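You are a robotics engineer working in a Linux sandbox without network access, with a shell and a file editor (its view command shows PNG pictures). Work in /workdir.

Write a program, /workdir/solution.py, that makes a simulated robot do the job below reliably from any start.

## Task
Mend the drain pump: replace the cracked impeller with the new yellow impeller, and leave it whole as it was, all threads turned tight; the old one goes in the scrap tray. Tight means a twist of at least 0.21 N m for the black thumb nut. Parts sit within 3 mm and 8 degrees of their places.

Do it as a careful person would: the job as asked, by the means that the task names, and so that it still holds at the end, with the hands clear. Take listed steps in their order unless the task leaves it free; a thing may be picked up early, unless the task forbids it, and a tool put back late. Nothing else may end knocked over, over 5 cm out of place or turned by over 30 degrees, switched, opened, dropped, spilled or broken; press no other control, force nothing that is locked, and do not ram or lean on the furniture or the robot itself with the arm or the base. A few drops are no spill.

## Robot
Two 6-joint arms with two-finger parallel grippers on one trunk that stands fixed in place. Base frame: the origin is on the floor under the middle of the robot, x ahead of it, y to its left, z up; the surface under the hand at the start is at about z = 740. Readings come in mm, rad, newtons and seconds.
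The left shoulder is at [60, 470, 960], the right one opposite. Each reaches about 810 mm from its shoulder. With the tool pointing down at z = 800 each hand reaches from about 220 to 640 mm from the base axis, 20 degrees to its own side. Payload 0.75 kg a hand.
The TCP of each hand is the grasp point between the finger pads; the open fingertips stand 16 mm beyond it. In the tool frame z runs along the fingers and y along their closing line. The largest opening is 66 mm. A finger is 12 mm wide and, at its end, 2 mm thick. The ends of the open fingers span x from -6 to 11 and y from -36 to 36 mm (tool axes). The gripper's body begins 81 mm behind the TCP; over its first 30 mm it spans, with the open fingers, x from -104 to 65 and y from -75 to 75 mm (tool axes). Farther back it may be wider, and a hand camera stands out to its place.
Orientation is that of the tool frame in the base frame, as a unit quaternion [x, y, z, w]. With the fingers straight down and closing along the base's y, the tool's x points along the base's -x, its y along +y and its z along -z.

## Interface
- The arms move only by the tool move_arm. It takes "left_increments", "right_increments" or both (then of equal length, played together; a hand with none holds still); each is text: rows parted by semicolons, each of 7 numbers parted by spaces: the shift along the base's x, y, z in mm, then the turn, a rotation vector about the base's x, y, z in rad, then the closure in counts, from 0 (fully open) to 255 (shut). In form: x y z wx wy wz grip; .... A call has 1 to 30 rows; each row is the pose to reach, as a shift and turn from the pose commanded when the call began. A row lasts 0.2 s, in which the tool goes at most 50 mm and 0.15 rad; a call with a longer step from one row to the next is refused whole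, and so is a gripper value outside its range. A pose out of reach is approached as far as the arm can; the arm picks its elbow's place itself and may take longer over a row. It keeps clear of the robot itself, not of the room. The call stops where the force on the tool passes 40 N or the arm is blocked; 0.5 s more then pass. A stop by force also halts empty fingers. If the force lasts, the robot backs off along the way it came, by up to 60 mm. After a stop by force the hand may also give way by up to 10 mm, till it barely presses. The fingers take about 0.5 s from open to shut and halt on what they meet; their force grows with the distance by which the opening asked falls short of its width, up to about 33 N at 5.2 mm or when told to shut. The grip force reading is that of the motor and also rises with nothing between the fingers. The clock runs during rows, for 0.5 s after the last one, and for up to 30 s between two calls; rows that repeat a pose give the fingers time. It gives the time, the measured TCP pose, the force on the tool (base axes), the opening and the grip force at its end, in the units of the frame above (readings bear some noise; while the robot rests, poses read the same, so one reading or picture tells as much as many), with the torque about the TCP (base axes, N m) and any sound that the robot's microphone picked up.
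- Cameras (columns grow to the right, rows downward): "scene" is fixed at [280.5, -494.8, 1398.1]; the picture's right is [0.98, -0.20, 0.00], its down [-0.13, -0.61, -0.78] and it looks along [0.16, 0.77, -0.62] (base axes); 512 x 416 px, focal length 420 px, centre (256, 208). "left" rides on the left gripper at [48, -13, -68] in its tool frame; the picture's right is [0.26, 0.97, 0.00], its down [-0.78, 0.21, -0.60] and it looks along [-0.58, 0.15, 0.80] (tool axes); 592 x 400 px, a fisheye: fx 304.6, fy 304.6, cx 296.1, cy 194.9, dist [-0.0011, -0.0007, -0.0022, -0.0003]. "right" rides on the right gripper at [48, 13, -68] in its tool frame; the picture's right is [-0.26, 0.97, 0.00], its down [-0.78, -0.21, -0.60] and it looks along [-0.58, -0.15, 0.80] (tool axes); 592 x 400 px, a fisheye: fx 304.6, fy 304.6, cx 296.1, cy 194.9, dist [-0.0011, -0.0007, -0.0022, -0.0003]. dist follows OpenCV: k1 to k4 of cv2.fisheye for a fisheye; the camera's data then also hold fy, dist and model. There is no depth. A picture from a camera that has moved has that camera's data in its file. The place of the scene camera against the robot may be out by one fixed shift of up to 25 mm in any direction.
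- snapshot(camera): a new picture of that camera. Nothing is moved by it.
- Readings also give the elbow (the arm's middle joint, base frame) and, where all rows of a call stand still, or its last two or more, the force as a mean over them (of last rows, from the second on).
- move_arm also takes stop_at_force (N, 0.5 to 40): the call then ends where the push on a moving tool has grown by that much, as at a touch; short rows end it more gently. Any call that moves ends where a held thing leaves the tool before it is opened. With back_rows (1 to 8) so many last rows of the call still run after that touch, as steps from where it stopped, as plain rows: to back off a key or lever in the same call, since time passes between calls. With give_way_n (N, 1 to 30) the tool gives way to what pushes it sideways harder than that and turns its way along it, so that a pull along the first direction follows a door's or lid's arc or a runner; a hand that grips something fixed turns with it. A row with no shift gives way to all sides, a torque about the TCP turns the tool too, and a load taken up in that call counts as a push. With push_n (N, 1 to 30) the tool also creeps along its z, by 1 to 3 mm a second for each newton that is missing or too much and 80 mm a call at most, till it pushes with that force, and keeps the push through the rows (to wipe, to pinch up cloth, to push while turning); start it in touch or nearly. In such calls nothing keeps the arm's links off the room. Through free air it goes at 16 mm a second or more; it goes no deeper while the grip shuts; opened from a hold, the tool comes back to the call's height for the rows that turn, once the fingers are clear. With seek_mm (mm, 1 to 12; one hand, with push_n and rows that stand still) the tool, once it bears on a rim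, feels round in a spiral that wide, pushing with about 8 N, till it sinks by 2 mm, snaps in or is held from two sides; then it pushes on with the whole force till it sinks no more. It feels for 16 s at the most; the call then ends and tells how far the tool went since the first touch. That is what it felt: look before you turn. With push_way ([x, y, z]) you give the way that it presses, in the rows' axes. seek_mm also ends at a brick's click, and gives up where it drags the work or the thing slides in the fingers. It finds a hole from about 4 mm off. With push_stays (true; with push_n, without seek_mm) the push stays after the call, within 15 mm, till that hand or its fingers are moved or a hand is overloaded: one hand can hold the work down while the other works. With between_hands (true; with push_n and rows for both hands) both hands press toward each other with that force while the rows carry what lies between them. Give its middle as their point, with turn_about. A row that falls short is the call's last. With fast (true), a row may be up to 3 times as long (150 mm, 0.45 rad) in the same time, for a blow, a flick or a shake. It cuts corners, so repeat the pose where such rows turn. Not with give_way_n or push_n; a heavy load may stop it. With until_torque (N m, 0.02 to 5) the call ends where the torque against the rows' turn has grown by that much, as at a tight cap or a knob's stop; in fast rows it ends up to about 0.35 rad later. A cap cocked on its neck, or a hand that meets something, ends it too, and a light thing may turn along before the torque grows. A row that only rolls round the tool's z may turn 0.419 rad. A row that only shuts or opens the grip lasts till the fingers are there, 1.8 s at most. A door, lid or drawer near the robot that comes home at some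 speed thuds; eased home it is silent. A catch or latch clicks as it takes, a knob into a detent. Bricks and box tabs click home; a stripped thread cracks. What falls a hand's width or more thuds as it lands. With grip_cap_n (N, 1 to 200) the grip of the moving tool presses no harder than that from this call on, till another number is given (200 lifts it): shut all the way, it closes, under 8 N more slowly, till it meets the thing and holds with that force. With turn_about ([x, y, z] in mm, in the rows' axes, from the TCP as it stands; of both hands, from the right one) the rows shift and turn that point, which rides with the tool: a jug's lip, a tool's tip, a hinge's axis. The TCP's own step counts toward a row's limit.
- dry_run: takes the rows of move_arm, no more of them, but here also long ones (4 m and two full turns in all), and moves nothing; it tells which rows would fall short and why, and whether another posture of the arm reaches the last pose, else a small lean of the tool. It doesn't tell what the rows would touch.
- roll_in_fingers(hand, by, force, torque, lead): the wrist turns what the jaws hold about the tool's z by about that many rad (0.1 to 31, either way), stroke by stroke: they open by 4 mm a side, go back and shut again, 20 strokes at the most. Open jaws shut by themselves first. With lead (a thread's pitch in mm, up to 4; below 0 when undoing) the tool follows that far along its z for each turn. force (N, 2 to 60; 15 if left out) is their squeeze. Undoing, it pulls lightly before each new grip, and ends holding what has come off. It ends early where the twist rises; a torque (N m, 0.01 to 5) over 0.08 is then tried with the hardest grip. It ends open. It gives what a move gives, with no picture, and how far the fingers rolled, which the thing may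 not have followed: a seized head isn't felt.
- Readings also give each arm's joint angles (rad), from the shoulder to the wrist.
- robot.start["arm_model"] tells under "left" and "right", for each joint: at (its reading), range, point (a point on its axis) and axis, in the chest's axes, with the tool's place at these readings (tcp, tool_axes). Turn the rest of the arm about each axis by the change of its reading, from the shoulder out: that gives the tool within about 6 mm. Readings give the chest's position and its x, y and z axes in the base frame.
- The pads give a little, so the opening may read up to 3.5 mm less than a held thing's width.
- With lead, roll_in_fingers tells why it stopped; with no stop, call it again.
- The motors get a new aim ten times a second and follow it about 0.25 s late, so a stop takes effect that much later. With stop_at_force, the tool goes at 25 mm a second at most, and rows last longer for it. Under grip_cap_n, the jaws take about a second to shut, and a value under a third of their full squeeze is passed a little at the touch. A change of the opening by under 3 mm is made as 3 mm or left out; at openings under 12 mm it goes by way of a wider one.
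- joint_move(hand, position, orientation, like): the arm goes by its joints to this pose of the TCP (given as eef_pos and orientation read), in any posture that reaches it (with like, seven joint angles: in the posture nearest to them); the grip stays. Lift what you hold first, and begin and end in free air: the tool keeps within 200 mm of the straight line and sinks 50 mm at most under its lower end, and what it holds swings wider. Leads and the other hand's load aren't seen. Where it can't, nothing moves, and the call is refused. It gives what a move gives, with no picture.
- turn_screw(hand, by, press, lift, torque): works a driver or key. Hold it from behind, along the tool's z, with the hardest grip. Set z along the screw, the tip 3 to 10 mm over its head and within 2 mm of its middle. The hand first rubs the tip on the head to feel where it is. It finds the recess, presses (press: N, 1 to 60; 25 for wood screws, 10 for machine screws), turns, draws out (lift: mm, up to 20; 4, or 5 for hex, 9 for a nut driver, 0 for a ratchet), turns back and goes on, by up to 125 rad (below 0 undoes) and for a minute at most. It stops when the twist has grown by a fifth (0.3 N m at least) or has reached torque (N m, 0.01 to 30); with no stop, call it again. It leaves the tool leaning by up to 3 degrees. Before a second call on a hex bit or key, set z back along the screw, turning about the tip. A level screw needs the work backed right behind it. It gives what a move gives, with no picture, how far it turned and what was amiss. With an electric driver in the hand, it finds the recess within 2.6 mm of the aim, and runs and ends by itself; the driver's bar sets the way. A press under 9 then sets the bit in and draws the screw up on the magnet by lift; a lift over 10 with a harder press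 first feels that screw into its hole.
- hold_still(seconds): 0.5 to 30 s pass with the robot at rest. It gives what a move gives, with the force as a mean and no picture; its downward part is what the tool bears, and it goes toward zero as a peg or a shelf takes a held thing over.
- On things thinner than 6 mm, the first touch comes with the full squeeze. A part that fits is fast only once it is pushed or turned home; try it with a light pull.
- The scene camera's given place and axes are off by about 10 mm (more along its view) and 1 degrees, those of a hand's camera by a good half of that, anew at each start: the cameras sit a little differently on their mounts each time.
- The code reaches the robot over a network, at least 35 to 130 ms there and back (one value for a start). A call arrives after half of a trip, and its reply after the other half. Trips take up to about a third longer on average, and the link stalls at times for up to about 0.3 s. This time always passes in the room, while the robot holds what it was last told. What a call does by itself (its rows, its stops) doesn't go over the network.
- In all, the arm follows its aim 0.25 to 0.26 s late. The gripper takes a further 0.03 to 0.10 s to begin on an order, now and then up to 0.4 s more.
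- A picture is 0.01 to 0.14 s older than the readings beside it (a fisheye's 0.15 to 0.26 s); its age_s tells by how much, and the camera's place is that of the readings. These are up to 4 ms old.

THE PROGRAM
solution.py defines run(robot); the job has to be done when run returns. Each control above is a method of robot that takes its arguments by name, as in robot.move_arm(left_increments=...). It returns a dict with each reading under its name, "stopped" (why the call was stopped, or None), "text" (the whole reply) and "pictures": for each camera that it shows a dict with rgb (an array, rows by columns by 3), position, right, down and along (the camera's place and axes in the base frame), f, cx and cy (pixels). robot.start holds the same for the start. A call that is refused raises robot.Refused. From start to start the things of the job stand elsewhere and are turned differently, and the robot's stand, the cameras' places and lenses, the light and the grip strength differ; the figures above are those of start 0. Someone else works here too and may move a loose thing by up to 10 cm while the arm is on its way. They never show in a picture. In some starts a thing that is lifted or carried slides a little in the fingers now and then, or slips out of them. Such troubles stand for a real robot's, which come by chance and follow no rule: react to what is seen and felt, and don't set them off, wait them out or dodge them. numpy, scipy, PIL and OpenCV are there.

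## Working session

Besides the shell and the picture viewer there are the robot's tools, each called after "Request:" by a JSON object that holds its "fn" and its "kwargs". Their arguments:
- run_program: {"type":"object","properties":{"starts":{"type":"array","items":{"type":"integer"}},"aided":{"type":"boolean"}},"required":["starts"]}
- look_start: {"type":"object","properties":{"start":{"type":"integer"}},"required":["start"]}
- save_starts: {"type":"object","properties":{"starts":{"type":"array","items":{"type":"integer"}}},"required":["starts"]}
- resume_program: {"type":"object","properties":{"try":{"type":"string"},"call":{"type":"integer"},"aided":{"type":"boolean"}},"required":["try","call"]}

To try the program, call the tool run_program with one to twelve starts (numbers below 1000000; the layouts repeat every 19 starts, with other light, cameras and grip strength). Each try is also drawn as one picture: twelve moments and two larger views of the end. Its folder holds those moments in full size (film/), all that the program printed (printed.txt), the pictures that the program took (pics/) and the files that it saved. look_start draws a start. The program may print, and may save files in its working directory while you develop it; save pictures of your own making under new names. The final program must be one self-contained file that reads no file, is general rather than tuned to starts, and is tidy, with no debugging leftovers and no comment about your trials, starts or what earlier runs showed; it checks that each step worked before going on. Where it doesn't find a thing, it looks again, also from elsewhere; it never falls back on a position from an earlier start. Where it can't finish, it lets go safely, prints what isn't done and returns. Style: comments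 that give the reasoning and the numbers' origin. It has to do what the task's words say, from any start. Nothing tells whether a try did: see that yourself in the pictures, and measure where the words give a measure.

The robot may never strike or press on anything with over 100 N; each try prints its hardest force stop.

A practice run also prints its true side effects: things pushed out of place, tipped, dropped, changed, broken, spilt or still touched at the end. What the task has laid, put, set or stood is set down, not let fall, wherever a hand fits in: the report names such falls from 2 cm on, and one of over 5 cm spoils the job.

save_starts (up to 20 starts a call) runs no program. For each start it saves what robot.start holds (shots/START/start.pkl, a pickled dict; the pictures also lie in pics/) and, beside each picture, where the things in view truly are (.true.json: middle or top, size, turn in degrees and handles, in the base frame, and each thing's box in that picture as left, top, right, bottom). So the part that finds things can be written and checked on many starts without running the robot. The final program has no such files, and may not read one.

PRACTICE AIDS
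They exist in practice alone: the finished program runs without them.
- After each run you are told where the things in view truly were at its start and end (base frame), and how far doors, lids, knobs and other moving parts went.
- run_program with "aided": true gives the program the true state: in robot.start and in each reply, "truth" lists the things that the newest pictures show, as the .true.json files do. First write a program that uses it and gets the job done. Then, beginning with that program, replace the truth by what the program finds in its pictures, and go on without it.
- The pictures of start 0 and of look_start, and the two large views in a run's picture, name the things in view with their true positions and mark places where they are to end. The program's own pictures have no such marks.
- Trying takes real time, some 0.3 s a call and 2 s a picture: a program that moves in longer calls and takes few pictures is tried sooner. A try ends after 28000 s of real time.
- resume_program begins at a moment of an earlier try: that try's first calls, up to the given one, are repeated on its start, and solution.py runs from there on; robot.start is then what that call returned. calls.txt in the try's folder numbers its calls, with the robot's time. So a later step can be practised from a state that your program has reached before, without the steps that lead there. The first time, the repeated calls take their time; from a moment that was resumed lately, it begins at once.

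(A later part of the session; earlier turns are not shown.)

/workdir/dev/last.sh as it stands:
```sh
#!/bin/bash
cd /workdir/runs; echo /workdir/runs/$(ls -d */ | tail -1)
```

```bash
cd /workdir; d=$(dev/last.sh); echo $d; cat $d/log.txt | cut -c1-190 | sed 's/move_arm l  //'
```

```text
/workdir/runs/013_start4/
  #359 448.2 p[365.4, 50.0, 823.3] w60.6 g0.1 F[0.5, -2.4, -3.1] T[0.05, -0.01, 0.08]  
    fit/0361_001 share 0.95 n 63 surprise 1.2
    meas yellow impeller change [ 0.45  0.39 -0.57] [-0.04 -0.01  0.97] at [365.45  48.3  740.37] [-0.04 -0.02 63.88]
  #362 453.3 p[366.1, 50.9, 811.4] w60.6 g0.1 F[-1.7, 1.1, 2.3] T[0.05, -0.07, -0.1]  
  #363 454.4 p[366.0, 51.7, 810.6] w27.5 g0.1 F[-2.5, 2.4, 1.6] T[-0.08, 0.02, -0.08]  
    fit/0365_002 share 0.99 n 69 surprise 0.7
    meas yellow impeller change [ 0.34  0.02 -0.27] [-0.02  0.01  0.31] at [365.46  48.32 740.4 ] [ -0.01  -0.04 -26.34]
  #366 457.0 p[367.0, 49.7, 776.7] w27.5 g0.0 F[1.3, -1.5, 0.6] T[0.05, 0.03, -0.1]  
go miss [ 0.62 -0.12  4.4 ] [-0.29 -0.14  0.11] bias [  1.25 -23.05  -7.    -2.52  -0.26   2.23]
    fit/0368_003 share 0.97 n 73 surprise 0.6
    meas yellow impeller change [0.15 0.07 0.02] [-0.03 -0.04  0.22] at [365.47  48.33 740.4 ] [ -0.    -0.06 -26.51]
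  #369 459.2 p[365.5, 50.7, 770.7] w27.5 g0.0 F[-1.5, 1.1, 3.2] T[-0.03, -0.06, -0.04]  
  #370 460.2 p[365.4, 51.2, 770.6] w27.5 g0.1 F[-4.6, 7.3, 1.5] T[-0.06, 0.02, 0.06]  
  #371 461.2 p[366.1, 50.3, 772.3] w27.5 g0.1 F[-5.4, 7.5, 1.1] T[-0.09, -0.01, 0.0]  
True
settled miss [-0.18  0.35  0.09] [0.12 0.16 0.27] bias [  1.25 -23.05  -7.    -2.52  -0.26   2.23]
  #372 462.4 p[366.5, 50.1, 772.8] w13.6 g33.4 F[-5.5, 9.0, 0.6] T[-0.08, 0.04, 0.04]  
    fit/0374_004 share 0.96 n 64 surprise 0.5
    meas yellow impeller change [-0.55  0.16 -0.14] [-0.86 -0.45  0.13] at [366.04  48.24 740.56] [  0.74  -0.7  -26.65] in hand [-0.62 -0.12 31.45] [-0.76 -0.84  0.67]
== checkpoint h call 374 t 463.4
  #375 465.0 p[367.6, 50.3, 897.9] w13.6 g32.8 F[-0.7, 0.4, -3.8] T[-0.01, -0.12, 0.03]  
  #376 466.6 p[491.5, 202.6, 899.5] w13.6 g33.1 F[-8.2, 6.0, -1.1] T[0.03, -0.09, -0.1]  
    fit/0378_005 share 0.99 n 67 surprise 0.9
    meas yellow impeller change [ 0.31 -0.11 -0.33] [0.4  0.14 0.15] at [489.75 199.7  867.93] [-0.21  0.38  0.21] in hand [-0.31 -0.24 31.12] [-0.36 -0.7   0.82]
    fit/0378_006 share 0.98 n 289 surprise 0.6
    meas pump change [0.23 0.   0.06] [-0.01  0.07 -0.02] at [489.28 197.23 739.58] [ 0.03 -0.01  0.06]
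at [ 0.57  2.56 46.41] [([491.0, 203.0, 881.0], 90.0, 1, [866.0, 896.0]), ([403.0, 312.0, 754.0], -93.0, 0, [740.0, 769.0])]
  #379 469.2 p[489.7, 198.5, 874.3] w13.6 g32.7 F[0.3, 0.2, 2.2] T[-0.02, 0.14, -0.08]  
    fit/0381_007 share 0.98 n 64 surprise 0.2
    meas yellow impeller change [ 0.01 -0.03 -0.13] [ 0.04 -0.15  0.05] at [488.51 196.24 842.78] [ 0.15 -0.26 -0.06] in hand [-0.3  -0.27 30.99] [-0.32 -0.86  0.88]
    fit/0381_008 share 0.99 n 319 surprise 0.6
    meas pump change [0.21 0.1  0.03] [-0.01  0.04 -0.02] at [489.27 197.24 739.58] [ 0.03 -0.01  0.06]
at [-0.6  -1.02 21.23] [([490.0, 199.0, 856.0], 90.0, 0, [841.0, 871.0]), ([403.0, 312.0, 754.0], -93.0, 0, [740.0, 769.0])]
  #382 471.5 p[489.5, 198.3, 872.5] w13.6 g32.9 F[1.2, -1.0, 1.5] T[0.1, -0.02, 0.01]  
  #383 472.5 p[488.8, 199.5, 870.1] w13.6 g33.3 F[-0.6, 0.1, 1.9] T[0.0, 0.12, -0.03]  
  #384 473.5 p[490.1, 199.6, 869.2] w13.6 g33.1 F[2.5, -2.0, 2.2] T[-0.03, 0.04, -0.07]  
  #385 474.5 p[488.8, 199.5, 869.2] w13.6 g32.8 F[-6.2, 3.6, -0.2] T[0.01, -0.1, 0.05]  
  #386 475.5 p[489.7, 200.3, 869.4] w13.6 g32.6 F[-5.8, 3.7, -0.4] T[0.08, 0.03, 0.11]  
  #387 476.4 p[490.7, 199.4, 871.5] w13.6 g33.0 F[-7.8, 4.8, 0.1] T[0.0, -0.11, 0.07]  
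True
    fit/0389_009 share 0.98 n 65 surprise 0.1
    meas yellow impeller change [ 0.02  0.   -0.  ] [0.02 0.   0.1 ] at [489.34 196.97 840.16] [-0.02  0.28 -0.07] in hand [-0.28 -0.26 30.99] [-0.3  -0.85  0.98]
    fit/0389_010 share 0.99 n 325 surprise 0.9
    meas pump change [-0.09 -0.19  0.13] [ 0.02 -0.   -0.01] at [489.28 197.23 739.58] [ 0.03 -0.01  0.06]
at [ 0.   -0.05 18.71] [([491.0, 200.0, 853.0], 90.0, 1, [839.0, 868.0]), ([403.0, 312.0, 754.0], -93.0, 0, [740.0, 769.0])]
  #390 479.1 p[490.5, 199.5, 866.4] w13.6 g33.5 F[0.6, -0.9, 7.7] T[0.05, 0.23, -0.06]  
    fit/0392_011 share 0.98 n 64 surprise 0.2
    meas yellow impeller change [ 0.03 -0.   -0.01] [ 0.   -0.02  0.19] at [489.1  197.15 835.15] [ 0.    0.15 -0.12] in hand [-0.26 -0.27 30.98] [-0.29 -0.87  1.17]
    fit/0392_012 share 0.99 n 333 surprise 0.8
    meas pump change [ 0.07  0.14 -0.16] [-0.01  0.02 -0.01] at [489.28 197.24 739.58] [ 0.03 -0.01  0.06]
at [-0.13 -0.17 13.42] [([491.0, 200.0, 849.0], 90.0, 1, [834.0, 863.0]), ([403.0, 312.0, 754.0], -93.0, 0, [740.0, 769.0])]
  #393 481.8 p[491.0, 199.0, 863.3] w13.6 g33.5 F[-2.4, 1.7, 14.9] T[0.19, 0.4, -0.05]  
    fit/0395_013 share 0.98 n 61 surprise 1.7
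    meas yellow impeller change [ 0.69  0.14 -0.09] [-0.29  1.24  0.26] at [489.3  196.64 831.98] [-0.05  0.79 -0.12] in hand [ 0.43 -0.13 30.89] [-0.56  0.36  1.43]
    fit/0395_014 share 0.98 n 334 surprise 1.5
    meas pump change [-0.33  0.21  0.12] [-0.01  0.   -0.01] at [489.29 197.25 739.58] [ 0.03 -0.01  0.06]
at [-0.29 -0.75 10.53] [([491.0, 200.0, 845.0], 90.0, 2, [830.0, 861.0]), ([403.0, 312.0, 754.0], -93.0, 0, [740.0, 769.0])]
  #396 484.0 p[490.9, 199.1, 855.3] w13.6 g33.3 F[-6.6, 4.0, 13.3] T[-0.08, -0.08, -0.06]  
push 3 [-0.35 -0.54  2.5 ] [([491.0, 200.0, 838.0], 90.0, 3, [822.0, 853.0]), ([403.0, 312.0, 754.0], -93.0, 0, [740.0, 769.0])]
  #397 485.0 p[491.0, 199.0, 855.1] w13.6 g32.8 F[-4.6, 2.8, 19.2] T[0.05, -0.14, 0.05]  
push 6 [-0.25 -0.64  2.3 ] [([491.0, 200.0, 837.0], 90.0, 3, [822.0, 853.0]), ([403.0, 312.0, 754.0], -93.0, 0, [740.0, 769.0])]
  #398 486.0 p[490.4, 198.9, 854.2] w13.6 g32.6 F[-3.1, 3.0, 25.5] T[0.13, 0.0, -0.04]  
push 9 [-0.98 -0.76  1.41] [([490.0, 200.0, 836.0], 90.0, 0, [822.0, 851.0]), ([403.0, 312.0, 754.0], -93.0, 0, [740.0, 769.0])]
  #399 487.0 p[490.5, 199.0, 854.1] w13.6 g33.0 F[1.6, -0.8, 35.0] T[0.22, 0.22, 0.03]  
push 12 [-0.81 -0.65  1.31] [([490.0, 200.0, 836.0], 90.0, 0, [822.0, 851.0]), ([403.0, 312.0, 754.0], -93.0, 0, [740.0, 769.0])]
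  #400 487.9 p[490.5, 199.0, 854.0] w13.6 g32.5 F[1.3, 0.6, 38.9] T[0.13, 0.25, 0.01]  
push 15 [-0.81 -0.65  1.21] [([490.0, 200.0, 836.0], 90.0, 0, [822.0, 851.0]), ([403.0, 312.0, 754.0], -93.0, 0, [740.0, 769.0])]
  #401 488.9 p[490.1, 198.9, 854.3] w13.6 g32.9 F[4.6, -3.9, 3.2] T[0.22, 0.09, -0.01] stopped in row 2 (left hand): the force on the tool passed its limit at 41 N (the readings 
push 18 [-1.27 -0.76  1.52] [([490.0, 200.0, 837.0], 90.0, 0, [822.0, 851.0]), ([403.0, 312.0, 754.0], -93.0, 0, [740.0, 769.0])]
  #402 490.3 p[490.1, 198.9, 854.3] w13.6 g32.9 F[4.7, -4.0, 3.6] T[0.19, 0.06, 0.03] stopped in row 3 (left hand): the force on the tool passed its limit at 40 N (the readings a
push 21 [-1.14 -0.81  1.51] [([490.0, 200.0, 837.0], 90.0, 0, [822.0, 851.0]), ([403.0, 312.0, 754.0], -93.0, 0, [740.0, 769.0])]
  #403 491.6 p[490.1, 198.9, 854.3] w13.6 g33.1 F[4.4, -3.9, 3.7] T[0.1, 0.08, 0.04] stopped in row 3 (left hand): the force on the tool passed its limit at 40 N (the readings ar
push 24 [-1.12 -0.87  1.52] [([490.0, 200.0, 837.0], 90.0, 0, [822.0, 851.0]), ([403.0, 312.0, 754.0], -93.0, 0, [740.0, 769.0])]
    fit/0405_015 share 0.96 n 66 surprise 1.4
    meas yellow impeller change [-0.56  0.09 -0.08] [-0.27 -1.33  0.2 ] at [488.75 196.48 823.15] [ 0.15 -0.55 -0.14] in hand [-0.13 -0.03 30.81] [-0.85 -0.97  1.62]
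    fit/0405_016 share 0.98 n 360 surprise 1.4
    meas pump change [ 0.39 -0.12  0.14] [ 0.01  0.01 -0.02] at [489.27 197.24 739.58] [ 0.03 -0.01  0.06]
at [-0.14 -0.59  1.71] [([490.0, 200.0, 837.0], 90.0, 0, [822.0, 851.0]), ([403.0, 312.0, 754.0], -93.0, 0, [740.0, 769.0])]
  #406 493.7 p[490.1, 198.8, 854.4] w13.6 g32.9 F[3.3, -2.4, -2.6] T[0.28, 0.3, -0.03]  ['stops so far: 3, the hardest at 41 N']
  #407 494.9 p[493.5, 196.7, 857.5] w30.4 g0.0 F[3.4, -2.5, -2.4] T[-0.01, 0.04, -0.1]  ['stops so far: 3, the hardest at 41 N']
  #408 496.3 p[498.5, 193.1, 906.8] w30.4 g0.1 F[0.3, 0.3, -3.2] T[-0.05, 0.0, -0.04]  ['stops so far: 3, the hardest at 41 N']
    fit/0410_017 share 0.96 n 420 surprise 0.8
    meas pump change [ 0.18 -0.17 -0.24] [-0.01  0.05  0.01] at [489.27 197.24 739.58] [ 0.03 -0.01  0.05]
[([490.0, 200.0, 836.0], 90.0, 0, [822.0, 851.0])]
== checkpoint i call 410 t 497.4
  #411 498.3 p[501.0, 191.7, 950.4] w30.4 g0.2 F[0.3, 0.5, -3.8] T[0.02, -0.01, -0.02]  ['stops so far: 3, the hardest at 41 N']
  #412 500.7 p[401.9, 500.2, 910.0] w30.4 g0.0 F[6.5, 0.5, -0.2] T[0.05, 0.05, 0.04]  ['stops so far: 3, the hardest at 41 N']
  #413 501.7 p[399.1, 498.8, 835.0] w30.4 g0.0 F[2.0, -0.4, 1.7] T[-0.06, 0.03, -0.01]  ['stops so far: 3, the hardest at 41 N']
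  #414 502.9 p[399.3, 499.0, 833.7] w46.4 g0.1 F[1.9, 0.5, 2.8] T[-0.02, 0.07, -0.1]  ['stops so far: 3, the hardest at 41 N']
    fit/0416_018 share 0.99 n 186 surprise 0.6
    meas pump housing change [ 0.06 -0.01 -0.22] [-0.06 -0.01 -0.01] at [401.21 499.79 740.07] [ 0.1  -0.05  0.84]
  #417 505.5 p[399.5, 497.4, 795.3] w46.4 g0.0 F[1.6, -0.3, 2.7] T[-0.01, 0.05, 0.08]  ['stops so far: 3, the hardest at 41 N']
go miss [-1.55 -3.67  2.58] [-1.21  0.02  0.98] bias [  4.22  10.84   0.79  -1.13 -17.1   14.29]
    fit/0419_019 share 0.97 n 210 surprise 1.0
    meas pump housing change [0.03 0.28 0.22] [-0.07 -0.04  0.01] at [401.19 499.81 740.06] [ 0.13 -0.05  0.84]
  #420 507.7 p[399.8, 501.1, 792.4] w46.4 g0.1 F[-3.3, 0.3, 1.7] T[-0.06, 0.08, -0.07]  ['stops so far: 3, the hardest at 41 N']
  #421 508.7 p[401.3, 501.2, 792.0] w46.4 g0.1 F[-3.3, -0.6, 1.9] T[0.05, 0.1, -0.01]  ['stops so far: 3, the hardest at 41 N']
True
settled miss [ 0.13  0.04 -0.53] [-0.04 -0.35 -0.01] bias [  4.22  10.84   0.79  -1.13 -17.1   14.29]
  #422 509.9 p[401.4, 501.1, 792.0] w29.0 g32.9 F[-4.9, -0.5, 4.1] T[-0.38, 0.05, -0.06]  ['stops so far: 3, the hardest at 41 N']
  #423 511.4 p[404.9, 501.9, 942.8] w29.0 g33.3 F[-0.2, -0.2, -4.4] T[-0.07, 0.02, -0.04]  ['stops so far: 3, the hardest at 41 N']
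  #424 513.6 p[489.4, 195.6, 935.6] w29.0 g33.1 F[-9.2, 5.7, -2.1] T[-0.08, 0.02, -0.04]  ['stops so far: 3, the hardest at 41 N']
    fit/0426_020 share 0.84 n 185 surprise 0.2
    meas pump housing change [ 0.12  0.01 -0.38] [-0.14  0.04  0.05] at [488.65 193.   884.26] [0.24 0.24 0.31] in hand [ 0.64  0.01 51.08] [-0.2   0.33  0.03]
    fit/0426_021 share 0.99 n 183 surprise 1.1
    meas pump change [ 0.59 -0.23  0.2 ] [ 0.01  0.05 -0.03] at [489.25 197.21 739.57] [ 0.04 -0.01  0.03]
at [-0.15 -3.92 66.89] [([506.0, 196.0, 912.0], -90.0, 0, [884.0, 941.0])]
  #427 516.1 p[492.3, 198.8, 918.6] w29.0 g33.1 F[1.2, -1.7, 1.8] T[-0.05, 0.12, 0.07]  ['stops so far: 3, the hardest at 41 N']
    fit/0429_022 share 0.89 n 196 surprise 0.3
    meas pump housing change [-0.08  0.    0.15] [ 0.01 -0.18  0.  ] at [491.38 196.94 866.9 ] [ 0.18 -0.69  0.54] in hand [ 0.55  0.01 51.23] [-0.19  0.15  0.03]
    fit/0429_023 share 1.00 n 189 surprise 0.4
    meas pump change [-0.07  0.14  0.09] [-0.01 -0.01 -0.  ] at [489.25 197.21 739.57] [ 0.04 -0.01  0.03]
at [ 2.08 -0.29 49.42] [([508.0, 200.0, 895.0], -90.0, 0, [867.0, 923.0])]
  #430 518.3 p[491.2, 199.5, 915.3] w29.0 g32.9 F[1.8, -1.0, 3.7] T[0.07, 0.03, 0.07]  ['stops so far: 3, the hardest at 41 N']
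  #431 519.3 p[491.2, 199.5, 915.3] w29.0 g33.5 F[0.9, -1.3, 1.9] T[0.09, 0.03, 0.1]  ['stops so far: 3, the hardest at 41 N']
  #432 520.3 p[491.2, 199.5, 915.3] w29.0 g32.9 F[0.9, -0.4, 1.8] T[0.04, -0.01, 0.06]  ['stops so far: 3, the hardest at 41 N']
  #433 521.3 p[490.0, 200.0, 913.1] w29.0 g32.6 F[-4.5, 3.2, -1.0] T[-0.07, -0.14, 0.07]  ['stops so far: 3, the hardest at 41 N']
  #434 522.5 p[489.6, 200.9, 913.3] w29.0 g32.7 F[1.9, -0.3, -0.5] T[-0.08, 0.2, -0.12]  ['stops so far: 3, the hardest at 41 N']
  #435 523.4 p[490.0, 200.7, 913.3] w29.0 g32.8 F[-1.6, 0.6, -2.4] T[-0.05, 0.05, 0.03]  ['stops so far: 3, the hardest at 41 N']
  #436 524.4 p[491.0, 201.1, 914.1] w29.0 g33.4 F[-3.9, 3.4, -2.4] T[-0.07, 0.03, -0.07]  ['stops so far: 3, the hardest at 41 N']
  #437 525.4 p[492.1, 200.5, 914.1] w29.0 g33.4 F[-2.3, 3.0, -3.8] T[0.02, -0.06, -0.09]  ['stops so far: 3, the hardest at 41 N']
  #438 526.4 p[492.3, 200.0, 914.3] w29.0 g33.0 F[5.3, -3.5, -1.2] T[0.08, 0.02, 0.03]  ['stops so far: 3, the hardest at 41 N']
  #439 527.4 p[490.1, 200.1, 914.7] w29.0 g32.8 F[-0.2, 0.3, -4.0] T[-0.01, -0.07, 0.04]  ['stops so far: 3, the hardest at 41 N']
False
    fit/0441_024 share 0.91 n 201 surprise 0.2
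    meas pump housing change [ 0.04 -0.03 -0.03] [ 0.03  0.1  -0.04] at [488.01 198.18 863.24] [0.31 0.56 0.34] in hand [ 0.59 -0.02 51.2 ] [-0.16  0.25 -0.01]
    fit/0441_025 share 0.99 n 169 surprise 0.7
    meas pump change [ 0.22  0.02 -0.08] [-0.01  0.03 -0.  ] at [489.25 197.21 739.57] [ 0.04 -0.01  0.03]
at [-1.06  1.06 45.59] [([505.0, 201.0, 891.0], -90.0, 1, [862.0, 920.0])]
  #442 529.9 p[491.5, 198.4, 911.1] w29.0 g32.9 F[6.9, -3.9, 0.8] T[0.01, 0.09, 0.09]  ['stops so far: 3, the hardest at 41 N']
    fit/0444_026 share 0.91 n 201 surprise 0.4
    meas pump housing change [ 0.18  0.04 -0.05] [-0.07  0.23 -0.01] at [489.93 196.29 858.78] [-0.17  0.06  0.05] in hand [ 0.77  0.02 51.15] [-0.23  0.49 -0.02]
    fit/0444_027 share 1.00 n 171 surprise 0.7
    meas pump change [-0.03  0.2   0.01] [-0.02  0.01 -0.02] at [489.25 197.22 739.57] [ 0.04 -0.01  0.04]
at [ 0.65 -1.01 41.23] [([507.0, 199.0, 887.0], -90.0, 0, [859.0, 915.0])]
  #445 533.9 p[490.3, 199.0, 869.3] w29.0 g33.2 F[2.4, -0.6, 8.5] T[0.15, 0.22, 0.03]  ['stops so far: 3, the hardest at 41 N']
    fit/0447_028 share 0.92 n 201 surprise 0.3
    meas pump housing change [-0.14  0.03  0.04] [ 0.02 -0.17 -0.01] at [488.91 197.02 817.63] [ 0.09 -0.01 -0.04] in hand [ 0.64  0.05 51.19] [-0.22  0.32 -0.04]
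    fit/0447_029 share 0.98 n 175 surprise 1.1
    meas pump change [-0.15  0.21  0.17] [-0.    0.05 -0.05] at [489.25 197.23 739.56] [ 0.04 -0.01  0.04]
at [-0.55 -0.34  0.24] [([506.0, 200.0, 846.0], -90.0, 0, [818.0, 874.0])]
  #448 536.2 p[490.3, 199.0, 869.2] w29.0 g32.7 F[1.1, 0.0, 16.3] T[0.05, 0.04, -0.13]  ['stops so far: 3, the hardest at 41 N']
push 3 [-0.33 -0.42  0.13] [([506.0, 200.0, 846.0], -90.0, 0, [818.0, 874.0])]
  #449 537.2 p[490.3, 199.1, 869.2] w29.0 g32.9 F[0.8, -0.7, 19.6] T[-0.02, 0.04, -0.1]  ['stops so far: 3, the hardest at 41 N']
push 6 [-0.21 -0.41  0.14] [([506.0, 200.0, 846.0], -90.0, 0, [818.0, 874.0])]
  #450 538.2 p[490.4, 199.1, 869.1] w29.0 g33.3 F[3.0, -1.1, 27.3] T[0.08, 0.02, -0.1]  ['stops so far: 3, the hardest at 41 N']
push 10 [-0.11 -0.41  0.04] [([506.0, 200.0, 846.0], -90.0, 0, [818.0, 874.0])]
    fit/0452_030 share 0.92 n 198 surprise 0.7
    meas pump housing change [0.2  0.12 0.03] [-0.14  0.38  0.11] at [488.94 196.91 817.54] [ 0.03 -0.02 -0.07] in hand [ 0.84  0.17 51.22] [-0.36  0.7   0.08]
    fit/0452_031 share 0.99 n 177 surprise 1.6
    meas pump change [-0.11 -0.21  0.37] [0.02 0.01 0.  ] at [489.26 197.22 739.56] [ 0.04 -0.01  0.04]
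at [-0.43 -0.07  0.35] [([506.0, 200.0, 846.0], -90.0, 0, [818.0, 874.0])]
  #453 540.3 p[490.6, 199.0, 869.3] w29.0 g32.8 F[6.3, -2.9, 5.6] T[0.06, 0.31, -0.04]  ['stops so far: 3, the hardest at 41 N']
  #454 541.5 p[490.8, 199.1, 869.3] w45.8 g0.0 F[0.9, 0.0, 0.5] T[-0.06, -0.04, 0.01]  ['stops so far: 3, the hardest at 41 N']
  #455 543.1 p[491.4, 198.4, 914.1] w45.8 g0.1 F[-0.3, -1.0, -3.5] T[0.01, -0.08, 0.07]  ['stops so far: 3, the hardest at 41 N']
    fit/0457_032 share 0.98 n 353 surprise 1.9
    meas pump change [ 0.65  0.03 -0.33] [ 0.04  0.15 -0.09] at [489.25 197.21 739.56] [ 0.04 -0.    0.04]
[([506.0, 200.0, 846.0], -90.0, 0, [818.0, 874.0])]
  #458 546.3 p[401.5, 403.1, 906.7] w45.8 g0.1 F[6.3, -1.8, -1.1] T[0.06, 0.03, 0.08]  ['stops so far: 3, the hardest at 41 N']
  #459 547.5 p[397.0, 402.4, 804.4] w45.8 g0.2 F[1.1, -0.6, 2.6] T[0.03, 0.01, 0.02]  ['stops so far: 3, the hardest at 41 N']
  #460 548.5 p[396.5, 402.6, 802.5] w40.0 g0.1 F[1.0, -1.3, 2.2] T[0.01, 0.07, 0.08]  ['stops so far: 3, the hardest at 41 N']
    fit/0462_033 share 0.94 n 59 surprise 0.2
    meas first thumb nut change [-0.05  0.11 -0.09] [ 0.    0.01 -0.04] at [400.98 400.14 740.02] [-0.    0.02 -2.26]
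  #463 551.1 p[400.0, 401.1, 766.3] w40.0 g0.1 F[2.2, 0.5, 2.9] T[0.01, 0.02, 0.01]  ['stops so far: 3, the hardest at 41 N']
go miss [-1.   -0.32  3.57] [-0.37 -0.18  0.53] bias [  0.24  15.85   2.79  -1.13 -11.17  10.68]
    fit/0465_034 share 0.74 n 58 surprise 0.4
    meas first thumb nut change [ 0.1  -0.09  0.11] [0.02 0.01 0.18] at [400.95 400.11 740.01] [-0.01  0.02 -2.44]
  #466 553.2 p[397.7, 401.5, 761.5] w40.0 g0.1 F[-1.6, 0.9, 2.6] T[0.0, 0.03, 0.07]  ['stops so far: 3, the hardest at 41 N']
  #467 554.2 p[397.4, 401.9, 760.8] w40.0 g0.0 F[-4.7, 1.8, 1.8] T[-0.02, 0.0, 0.13]  ['stops so far: 3, the hardest at 41 N']
  #468 555.2 p[400.3, 401.5, 761.9] w40.0 g0.1 F[-3.8, 1.7, 2.1] T[-0.03, -0.07, 0.02]  ['stops so far: 3, the hardest at 41 N']
True
settled miss [-0.65  0.23 -0.74] [ 0.09  0.18 -0.26] bias [  0.24  15.85   2.79  -1.13 -11.17  10.68]
  #469 556.4 p[400.1, 401.4, 762.1] w26.1 g33.7 F[-4.7, 2.6, 1.6] T[-0.07, -0.04, -0.03]  ['stops so far: 3, the hardest at 41 N']
== checkpoint j call 469 t 556.4
  #470 557.8 p[402.9, 402.3, 911.5] w26.1 g33.3 F[0.5, 0.5, -3.5] T[0.03, -0.05, -0.01]  ['stops so far: 3, the hardest at 41 N']
  #471 562.8 p[479.1, 252.5, 905.9] w26.1 g33.0 F[-7.1, 4.1, -0.9] T[0.03, -0.04, -0.08]  ['stops so far: 3, the hardest at 41 N']
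    fit/0473_035 share 0.83 n 49 surprise 0.9
    meas first thumb nut change [ 0.54 -0.09 -0.22] [ 0.01  2.23 -0.1 ] at [476.76 251.2  884.22] [  1.23  -0.72 136.62] in hand [-0.44 -0.28 21.23] [0.26 1.95 2.19]
    fit/0473_036 share 0.95 n 213 surprise 1.6
    meas pump change [ 0.72  0.02 -0.43] [-0.07  0.09 -0.08] at [489.27 197.2  739.57] [ 0.04 -0.01  0.02]
at [ 0.84  0.34 31.34] [([477.0, 254.0, 893.0], 62.0, 4, [883.0, 902.0]), ([474.0, 402.0, 748.0], -76.0, 0, [740.0, 757.0])]
  #474 565.2 p[479.8, 254.0, 887.0] w26.1 g33.1 F[1.8, -1.3, 1.6] T[0.05, 0.02, 0.09]  ['stops so far: 3, the hardest at 41 N']
    fit/0476_037 share 0.88 n 53 surprise 0.5
    meas first thumb nut change [ 0.22 -0.03 -0.15] [0.21 1.03 0.02] at [477.39 253.02 864.78] [ -0.02  -1.24 136.39] in hand [-0.23 -0.32 21.09] [0.49 2.98 2.22]
    fit/0476_038 share 0.95 n 215 surprise 1.0
    meas pump change [-0.02  0.14  0.07] [-0.08  0.   -0.05] at [489.27 197.2  739.57] [ 0.04 -0.01  0.03]
at [ 1.15 -1.5  12.29] [([477.0, 256.0, 873.0], 62.0, 4, [863.0, 883.0]), ([474.0, 402.0, 748.0], -76.0, 0, [740.0, 757.0])]
  #477 567.5 p[479.6, 253.5, 886.2] w26.1 g33.6 F[1.1, -1.3, 1.7] T[0.08, -0.01, 0.04]  ['stops so far: 3, the hardest at 41 N']
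  #478 568.5 p[479.5, 252.4, 885.5] w26.1 g33.3 F[0.7, -0.5, 2.5] T[0.1, 0.05, 0.09]  ['stops so far: 3, the hardest at 41 N']
True
    fit/0480_039 share 0.89 n 50 surprise 0.3
    meas first thumb nut change [ 0.14 -0.07 -0.1 ] [0.25 0.33 0.29] at [477.3  251.06 863.83] [ -0.59  -0.87 136.08] in hand [-0.08 -0.39 20.99] [0.73 3.3  2.51]
    fit/0480_040 share 0.97 n 219 surprise 1.3
    meas pump change [ 0.28  0.01 -0.11] [-0.05  0.02 -0.05] at [489.27 197.19 739.57] [ 0.04 -0.01  0.03]
at [ 0.12  0.04 11.19] [([477.0, 254.0, 872.0], 62.0, 4, [863.0, 882.0]), ([474.0, 402.0, 748.0], -76.0, 0, [740.0, 757.0])]
  #481 570.9 p[480.1, 252.4, 883.4] w26.1 g33.0 F[-2.3, -0.7, 11.2] T[-0.02, 0.03, -0.08]  ['stops so far: 3, the hardest at 41 N']
    fit/0483_041 share 0.71 n 39 surprise 0.9
    meas first thumb nut change [0.16 0.   0.47] [-0.14  1.09  0.04] at [477.9  251.   853.63] [ -1.41  -0.25 136.03] in hand [ 0.07 -0.39 21.46] [0.62 4.39 2.54]
    fit/0483_042 share 0.96 n 226 surprise 0.7
    meas pump change [-0.13  0.13 -0.09] [-0.04  0.01 -0.01] at [489.27 197.2  739.57] [ 0.04 -0.01  0.04]
at [-0.71 -0.46  0.95] [([478.0, 254.0, 862.0], 62.0, 0, [854.0, 871.0]), ([474.0, 402.0, 748.0], -76.0, 0, [740.0, 757.0])]
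  #484 573.0 p[480.6, 252.1, 875.6] w26.1 g32.6 F[-9.1, 2.7, 2.3] T[-0.08, -0.17, 0.01]  ['stops so far: 3, the hardest at 41 N']
    fit/0486_043 share 0.80 n 48 surprise 0.7
    meas first thumb nut change [0.05 0.06 0.13] [-0.08  1.12 -0.11] at [478.03 251.07 853.36] [ -1.24  -0.03 136.13] in hand [ 0.13 -0.32 21.59] [0.57 5.51 2.42]
    fit/0486_044 share 0.95 n 221 surprise 1.1
    meas pump change [ 0.21 -0.14 -0.03] [-0.03 -0.01 -0.03] at [489.27 197.2  739.57] [ 0.04 -0.01  0.03]
at [-0.42 -0.35  0.75] [([478.0, 254.0, 862.0], 62.0, 0, [854.0, 871.0]), ([474.0, 402.0, 748.0], -76.0, 0, [740.0, 757.0])]
  #487 575.3 p[480.7, 252.0, 875.5] w26.1 g33.4 F[3.1, -1.3, 13.3] T[-0.12, 0.31, -0.05]  ['stops so far: 3, the hardest at 41 N']
push 2 [-0.53 -0.38  0.64] [([478.0, 254.0, 862.0], 62.0, 0, [854.0, 871.0]), ([474.0, 402.0, 748.0], -76.0, 0, [740.0, 757.0])]
  #488 576.3 p[480.7, 252.1, 875.5] w26.1 g33.0 F[1.3, -1.4, 16.2] T[-0.21, 0.16, 0.04]  ['stops so far: 3, the hardest at 41 N']
push 4 [-0.57 -0.52  0.63] [([478.0, 254.0, 862.0], 62.0, 0, [854.0, 871.0]), ([474.0, 402.0, 748.0], -76.0, 0, [740.0, 757.0])]
    fit/0490_045 share 0.81 n 48 surprise 0.3
    meas first thumb nut change [ 0.08  0.01 -0.05] [-0.04  0.51 -0.11] at [477.96 251.03 853.3 ] [ -2.15   0.04 136.37] in hand [ 0.21 -0.31 21.54] [0.55 6.02 2.3 ]
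    fit/0490_046 share 0.96 n 220 surprise 0.7
    meas pump change [0.05 0.06 0.08] [-0.04 -0.   -0.02] at [489.27 197.2  739.57] [ 0.04 -0.01  0.03]
at [-0.56 -0.44  0.8 ] [([478.0, 254.0, 862.0], 62.0, 0, [854.0, 871.0]), ([474.0, 402.0, 748.0], -76.0, 0, [740.0, 757.0])]
== checkpoint k call 490 t 577.3
```

```bash
cd /workdir/dev; ls -la . src; cat src/10_math.py src/20_solids.py src/30_models.py
```

```text
.:
total 344
drwxr-xr-x 4 agent agent   4096 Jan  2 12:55 .
drwxr-xr-x 8 agent agent   4096 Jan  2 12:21 ..
drwxr-xr-x 2 agent agent   4096 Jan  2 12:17 __pycache__
-rw-r--r-- 1 agent agent   2586 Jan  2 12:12 ba.py
-rw-r--r-- 1 agent agent   1801 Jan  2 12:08 ba0.py
-rw-r--r-- 1 agent agent   3322 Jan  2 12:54 ba2.py
-rw-r--r-- 1 agent agent   2064 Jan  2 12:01 base0.py
-rw-r--r-- 1 agent agent   1068 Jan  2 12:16 chain.py
-rw-r--r-- 1 agent agent    639 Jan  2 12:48 crop.py
-rw-r--r-- 1 agent agent   1631 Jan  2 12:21 e1.py
-rw-r--r-- 1 agent agent   1127 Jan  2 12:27 e2.py
-rw-r--r-- 1 agent agent   2020 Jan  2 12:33 e3.py
-rw-r--r-- 1 agent agent    807 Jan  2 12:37 e4.py
-rw-r--r-- 1 agent agent   3029 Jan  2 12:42 e5.py
-rw-r--r-- 1 agent agent   2929 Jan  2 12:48 e6.py
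-rw-r--r-- 1 agent agent   3788 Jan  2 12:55 e7.py
-rw-r--r-- 1 agent agent   2583 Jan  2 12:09 fing0.py
-rw-r--r-- 1 agent agent   2561 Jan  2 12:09 fing1.py
-rw-r--r-- 1 agent agent   3316 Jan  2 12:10 fing2.py
-rw-r--r-- 1 agent agent   1655 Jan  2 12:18 fr1.py
-rw-r--r-- 1 agent agent   1111 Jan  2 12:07 geo.py
-rw-r--r-- 1 agent agent   4306 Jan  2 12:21 harness.py
-rw-r--r-- 1 agent agent    737 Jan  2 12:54 imp1.py
-rw-r--r-- 1 agent agent   1220 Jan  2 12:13 kin1.py
-rw-r--r-- 1 agent agent   1421 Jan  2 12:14 kin2.py
-rwxr-xr-x 1 agent agent     71 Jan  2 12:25 last.sh
-rw-r--r-- 1 agent agent   1751 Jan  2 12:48 lib1.py
-rwxr-xr-x 1 agent agent    240 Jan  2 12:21 mk.sh
-rw-r--r-- 1 agent agent    527 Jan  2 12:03 mont.py
-rw-r--r-- 1 agent agent    918 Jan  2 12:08 poses0.pkl
-rw-r--r-- 1 agent agent  25118 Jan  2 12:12 poses1.pkl
-rw-r--r-- 1 agent agent  22298 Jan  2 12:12 poses2.pkl
-rw-r--r-- 1 agent agent 136499 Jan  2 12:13 poses3.pkl
-rw-r--r-- 1 agent agent   3867 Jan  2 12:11 pump1.py
-rw-r--r-- 1 agent agent    681 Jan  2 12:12 pump2.py
-rw-r--r-- 1 agent agent   1086 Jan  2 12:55 pump3.py
drwxr-xr-x 2 agent agent   4096 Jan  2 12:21 src
-rw-r--r-- 1 agent agent  12796 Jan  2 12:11 vis.py

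src:
total 56
drwxr-xr-x 2 agent agent  4096 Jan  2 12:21 .
drwxr-xr-x 4 agent agent  4096 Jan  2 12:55 ..
-rw-r--r-- 1 agent agent  1890 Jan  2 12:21 10_math.py
-rw-r--r-- 1 agent agent  3639 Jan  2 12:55 20_solids.py
-rw-r--r-- 1 agent agent  2778 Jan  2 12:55 30_models.py
-rw-r--r-- 1 agent agent 12576 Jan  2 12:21 40_vision.py
-rw-r--r-- 1 agent agent 12822 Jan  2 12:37 50_arm.py
-rw-r--r-- 1 agent agent  3737 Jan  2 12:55 60_world.py
import copy

import cv2
import numpy as np
from scipy.spatial import ConvexHull
from scipy.spatial.transform import Rotation

# ----------------------------------------------------------------------------- poses
# Poses are 4 x 4 matrices; lengths are in mm, angles in rad.

DOWN = np.diag([-1.0, 1.0, -1.0])      # fingers straight down, closing along y
UP = np.array([0.0, 0.0, 1.0])


def turn(v):
    """Rotation matrix of a rotation vector."""
    return cv2.Rodrigues(np.array(v, float))[0]


def rotvec(R):
    return Rotation.from_matrix(R[:3, :3]).as_rotvec()


def pose(p=(0, 0, 0), R=None):
    T = np.eye(4)
    T[:3, 3] = p
    if R is not None:
        T[:3, :3] = R
    return T


def upright(p, yaw=0.0):
    return pose(p, turn(yaw * UP))


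def yaw_of(T):
    return np.arctan2(T[1, 0], T[0, 0])


def tilt_of(T):
    """Angle between a frame's z and the vertical, whichever way up it is."""
    return np.arccos(min(1.0, abs(T[2, 2])))


def inv(T):
    return pose(-T[:3, :3].T @ T[:3, 3], T[:3, :3].T)


def apply(T, points):
    return np.asarray(points, float) @ T[:3, :3].T + T[:3, 3]


def nudge(x):
    """Pose of a shift and a rotation vector."""
    return pose(x[:3], turn(x[3:]))


def gap(A, B):
    """Shift and turn, in base axes, that take pose B to pose A."""
    return np.r_[A[:3, 3] - B[:3, 3], rotvec(A[:3, :3] @ B[:3, :3].T)]


def offset(T, x):
    """Pose T shifted and turned about its own origin, in base axes; undoes gap."""
    return pose(T[:3, 3] + x[:3], turn(x[3:]) @ T[:3, :3])


def raised(T, dz):
    return pose(dz * UP) @ T


def unit(v):
    return v / (np.linalg.norm(v, axis=-1, keepdims=True) + 1e-12)


def wrap(angle, period=2 * np.pi):
    return (angle + period / 2) % period - period / 2


def squared_up(M):
    """Nearest rotation to axes that were given with few digits."""
    U, _, V = np.linalg.svd(M)
    return U @ V


# ----------------------------------------------------------------------------- shapes

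# Colours as (brightness, red - blue, green - magenta), typical of the cameras' pictures.
# Only their differences are used, so exposure and colour cast matter little.
CHANNELS = np.array([[1 / 3, 1 / 3, 1 / 3], [1, 0, -1], [-0.5, 1, -0.5]], np.float32)
PAINT = {'bench': (135, -40, 3), 'wood': (160, 100, 15), 'black': (50, 2, 0), 'white': (200, 5, 1),
         'orange': (125, 150, -30), 'brass': (85, 90, 0), 'steel': (150, 8, 0), 'hole': (35, 15, 0),
         'yellow': (165, 150, 45), 'red': (100, 140, -65), 'finger': (42, 2, 0), 'bore': (110, 8, 0),
         'brown': (110, 70, 5), 'seal': (95, 110, -35)}


class Solid:
    """A convex body of one colour. Only the outline of a traced solid is used for measuring."""

    def __init__(self, points, paint, traced=True):
        self.points, self.paint, self.traced = np.array(points, float), paint, traced
        hull = ConvexHull(self.points)
        _, first, face = np.unique(np.round(hull.equations, 5) + 0.0, axis=0, return_index=True, return_inverse=True)
        face = face.ravel()
        self.planes = hull.equations[first]
        # Each edge: its two corners and the two faces that meet there.
        self.edges = np.array([(*np.delete(hull.simplices[a], k), face[a], face[b])
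                               for a, around in enumerate(hull.neighbors) for k, b in enumerate(around)
                               if face[a] < face[b]])

    def moved(self, T):
        solid = copy.copy(self)
        solid.points, solid.planes = apply(T, self.points), self.planes @ inv(T)
        return solid


def moved(solids, T):
    return [s.moved(T) for s in solids]


def ring(x, y, r, n=24):
    """Corners of a polygon that stands in for a circle of radius r."""
    a = np.arange(n) * 2 * np.pi / n
    r *= 1 + (np.pi / n) ** 2 / 3
    return np.column_stack([x + r * np.cos(a), y + r * np.sin(a)])


def prism(corners, z0, z1, paint, traced=True):
    return Solid([(x, y, z) for z in (z0, z1) for x, y in corners], paint, traced)


def box(x0, x1, y0, y1, z0, z1, paint, traced=True):
    return prism([(x0, y0), (x1, y0), (x1, y1), (x0, y1)], z0, z1, paint, traced)


def lathed(x, y, profile, paint, traced=True):
    """A body of revolution from its radii and heights."""
    n = 32 if profile[0][0] > 18 else 24 if profile[0][0] > 10 else 16
    return Solid([(*p, z) for r, z in profile for p in ring(x, y, r, n)], paint, traced)


def cylinder(x, y, r, z0, z1, paint, traced=True):
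    return lathed(x, y, [(r, z0), (r, z1)], paint, traced)


def cast(solids, rays):
    """Depth and number of the first solid that each ray from the origin meets (-1: none)."""
    depth, which = np.full(len(rays), np.inf), np.full(len(rays), -1)
    for k, solid in enumerate(solids):
        middle = solid.points.mean(0)
        radius2 = ((solid.points - middle) ** 2).sum(1).max()
        near = np.flatnonzero(middle @ middle - np.maximum(rays @ middle, 0) ** 2 < radius2)
        if not len(near):
            continue
        slope = rays[near] @ solid.planes[:, :3].T
        entering = slope < -1e-9
        t = -solid.planes[:, 3] / np.where(entering, slope, np.maximum(slope, 1e-9))
        enter, leave = np.where(entering, t, 0).max(1), np.where(entering, np.inf, t).min(1)
        hit = (enter < leave) & (enter < depth[near])
        depth[near[hit]], which[near[hit]] = enter[hit], k
    return depth, which


def paints(solids):
    """Colours by solid number; number -1 gives the bench."""
    return np.array([PAINT[s.paint] for s in solids] + [PAINT['bench']], float)


# ----------------------------------------------------------------------------- the things
BENCH_Z = 740.0
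STUDS = [(-12.0, 54.0), (-12.0, -54.0)]
FLANGE_Z, IMPELLER_Z, NUT_Z = 78.0, 82.0, 108.0
SHAFT_TOP, STUD_TOP = 97.5, 122.0

PUMP = [
    box(-60, 60, -85, 85, 0, 11.3, 'wood'),
    *[cylinder(x, y, 4.1, 12.3, 12.8, 'steel') for x in (-48, 48) for y in (-73, 73)],
    box(-44, -15, -23, 23, 25, 58, 'orange', False),
    box(-20, 30, -26, 26, 20, 60, 'black', False),
    cylinder(0, 0, 17, 55, 74, 'black', False),
    *[box(-28, 42, s * 27, s * 44, 10, 55, 'wood', False) for s in (-1, 1)],
    prism([(x, s * y) for x, y in ((-32.8, 20.1), (-22.5, 60.9), (-18.1, 63.8), (-2.1, 63.6), (32.5, 20.1))
           for s in (-1, 1)], 72.7, FLANGE_Z, 'black'),
    *[cylinder(x, y, 2.8, FLANGE_Z, STUD_TOP, 'steel', False) for x, y in STUDS],
    cylinder(0, 0, 28.45, FLANGE_Z, 78.85, 'seal'),
    lathed(0, 0, [(24.3, FLANGE_Z), (24.3, 80.45), (23.3, 81.45)], 'black'),
    cylinder(0, 0, 2.8, 81, SHAFT_TOP, 'black', False),
]

HOUSING = [
    cylinder(0, 0, 29, 0, 30.4, 'white'),
    cylinder(0, 0, 15.1, 25, 56.3, 'white'),
    cylinder(0, 0, 12, 55, 56.32, 'bore', False),
    Solid([(x, y, z) for x in (20, 61.6) for y, z in ring(0, 14.4, 9.5, 16)], 'white'),
    *[cylinder(x, y, 8.5, 0, 30, 'white') for x, y in STUDS],
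    *[prism([(x * t + d * 1.8, y * t + d * np.sign(y) * 0.4) for t in (0.4, 0.95) for d in (-1, 1)], 0, 30.1, 'white')
      for x, y in STUDS],
]

NUT = [
    cylinder(0, 0, 7.5, 0, 7.2, 'brass', False),
    cylinder(0, 0, 13.4, 7.1, 17, 'black'),
    cylinder(0, 0, 4.76, 16, 17.02, 'brass'),
    cylinder(0, 0, 2.6, 16, 17.04, 'hole', False),
]


def impeller(paint):
    return [cylinder(0, 0, 20.35, 0, 2.6, paint), lathed(0, 0, [(7.3, 1), (7.3, 25), (5.3, 28.6)], paint),
            box(-19.9, 19.9, -1.37, 1.37, 1, 13.4, paint), box(-1.37, 1.37, -19.9, 19.9, 1, 13.4, paint)]


def finger(side):
    """One finger in tool axes with the jaws shut: the wedge, the bulge behind it and the root."""
    wedge = [(8.28, 0.2, 16.05), (-1.38, -0.08, 15.52), (8.28, 1.68, 16.05), (-1.38, 1.68, 15.02),
             (19.87, 6.0, -39.83), (19.45, 26.26, -39.83), (-21.78, 5.65, -40.27), (-18.78, 26.26, -40.24)]
    bulge = [(x, y - slope * (z + 52), z) for y, slope in ((7.2, 0.107), (26.5, 0.3)) for x, z in ring(20.3, -50.4, 8.5, 16)]
    root = [(x, y, z) for x in (-23, 19) for y, z in ((6, -40), (21, -40), (8, -60), (27, -60), (9, -75), (27, -75))]
    return [Solid(np.array(points) * [1, side, 1], 'finger', points is wedge) for points in (wedge, bulge, root)]


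FINGERS = {side: finger(side) for side in (-1, 1)}


def fingers(opening):
    return [s for side in (-1, 1) for s in moved(FINGERS[side], pose([0, side * opening / 2, 0]))]
```

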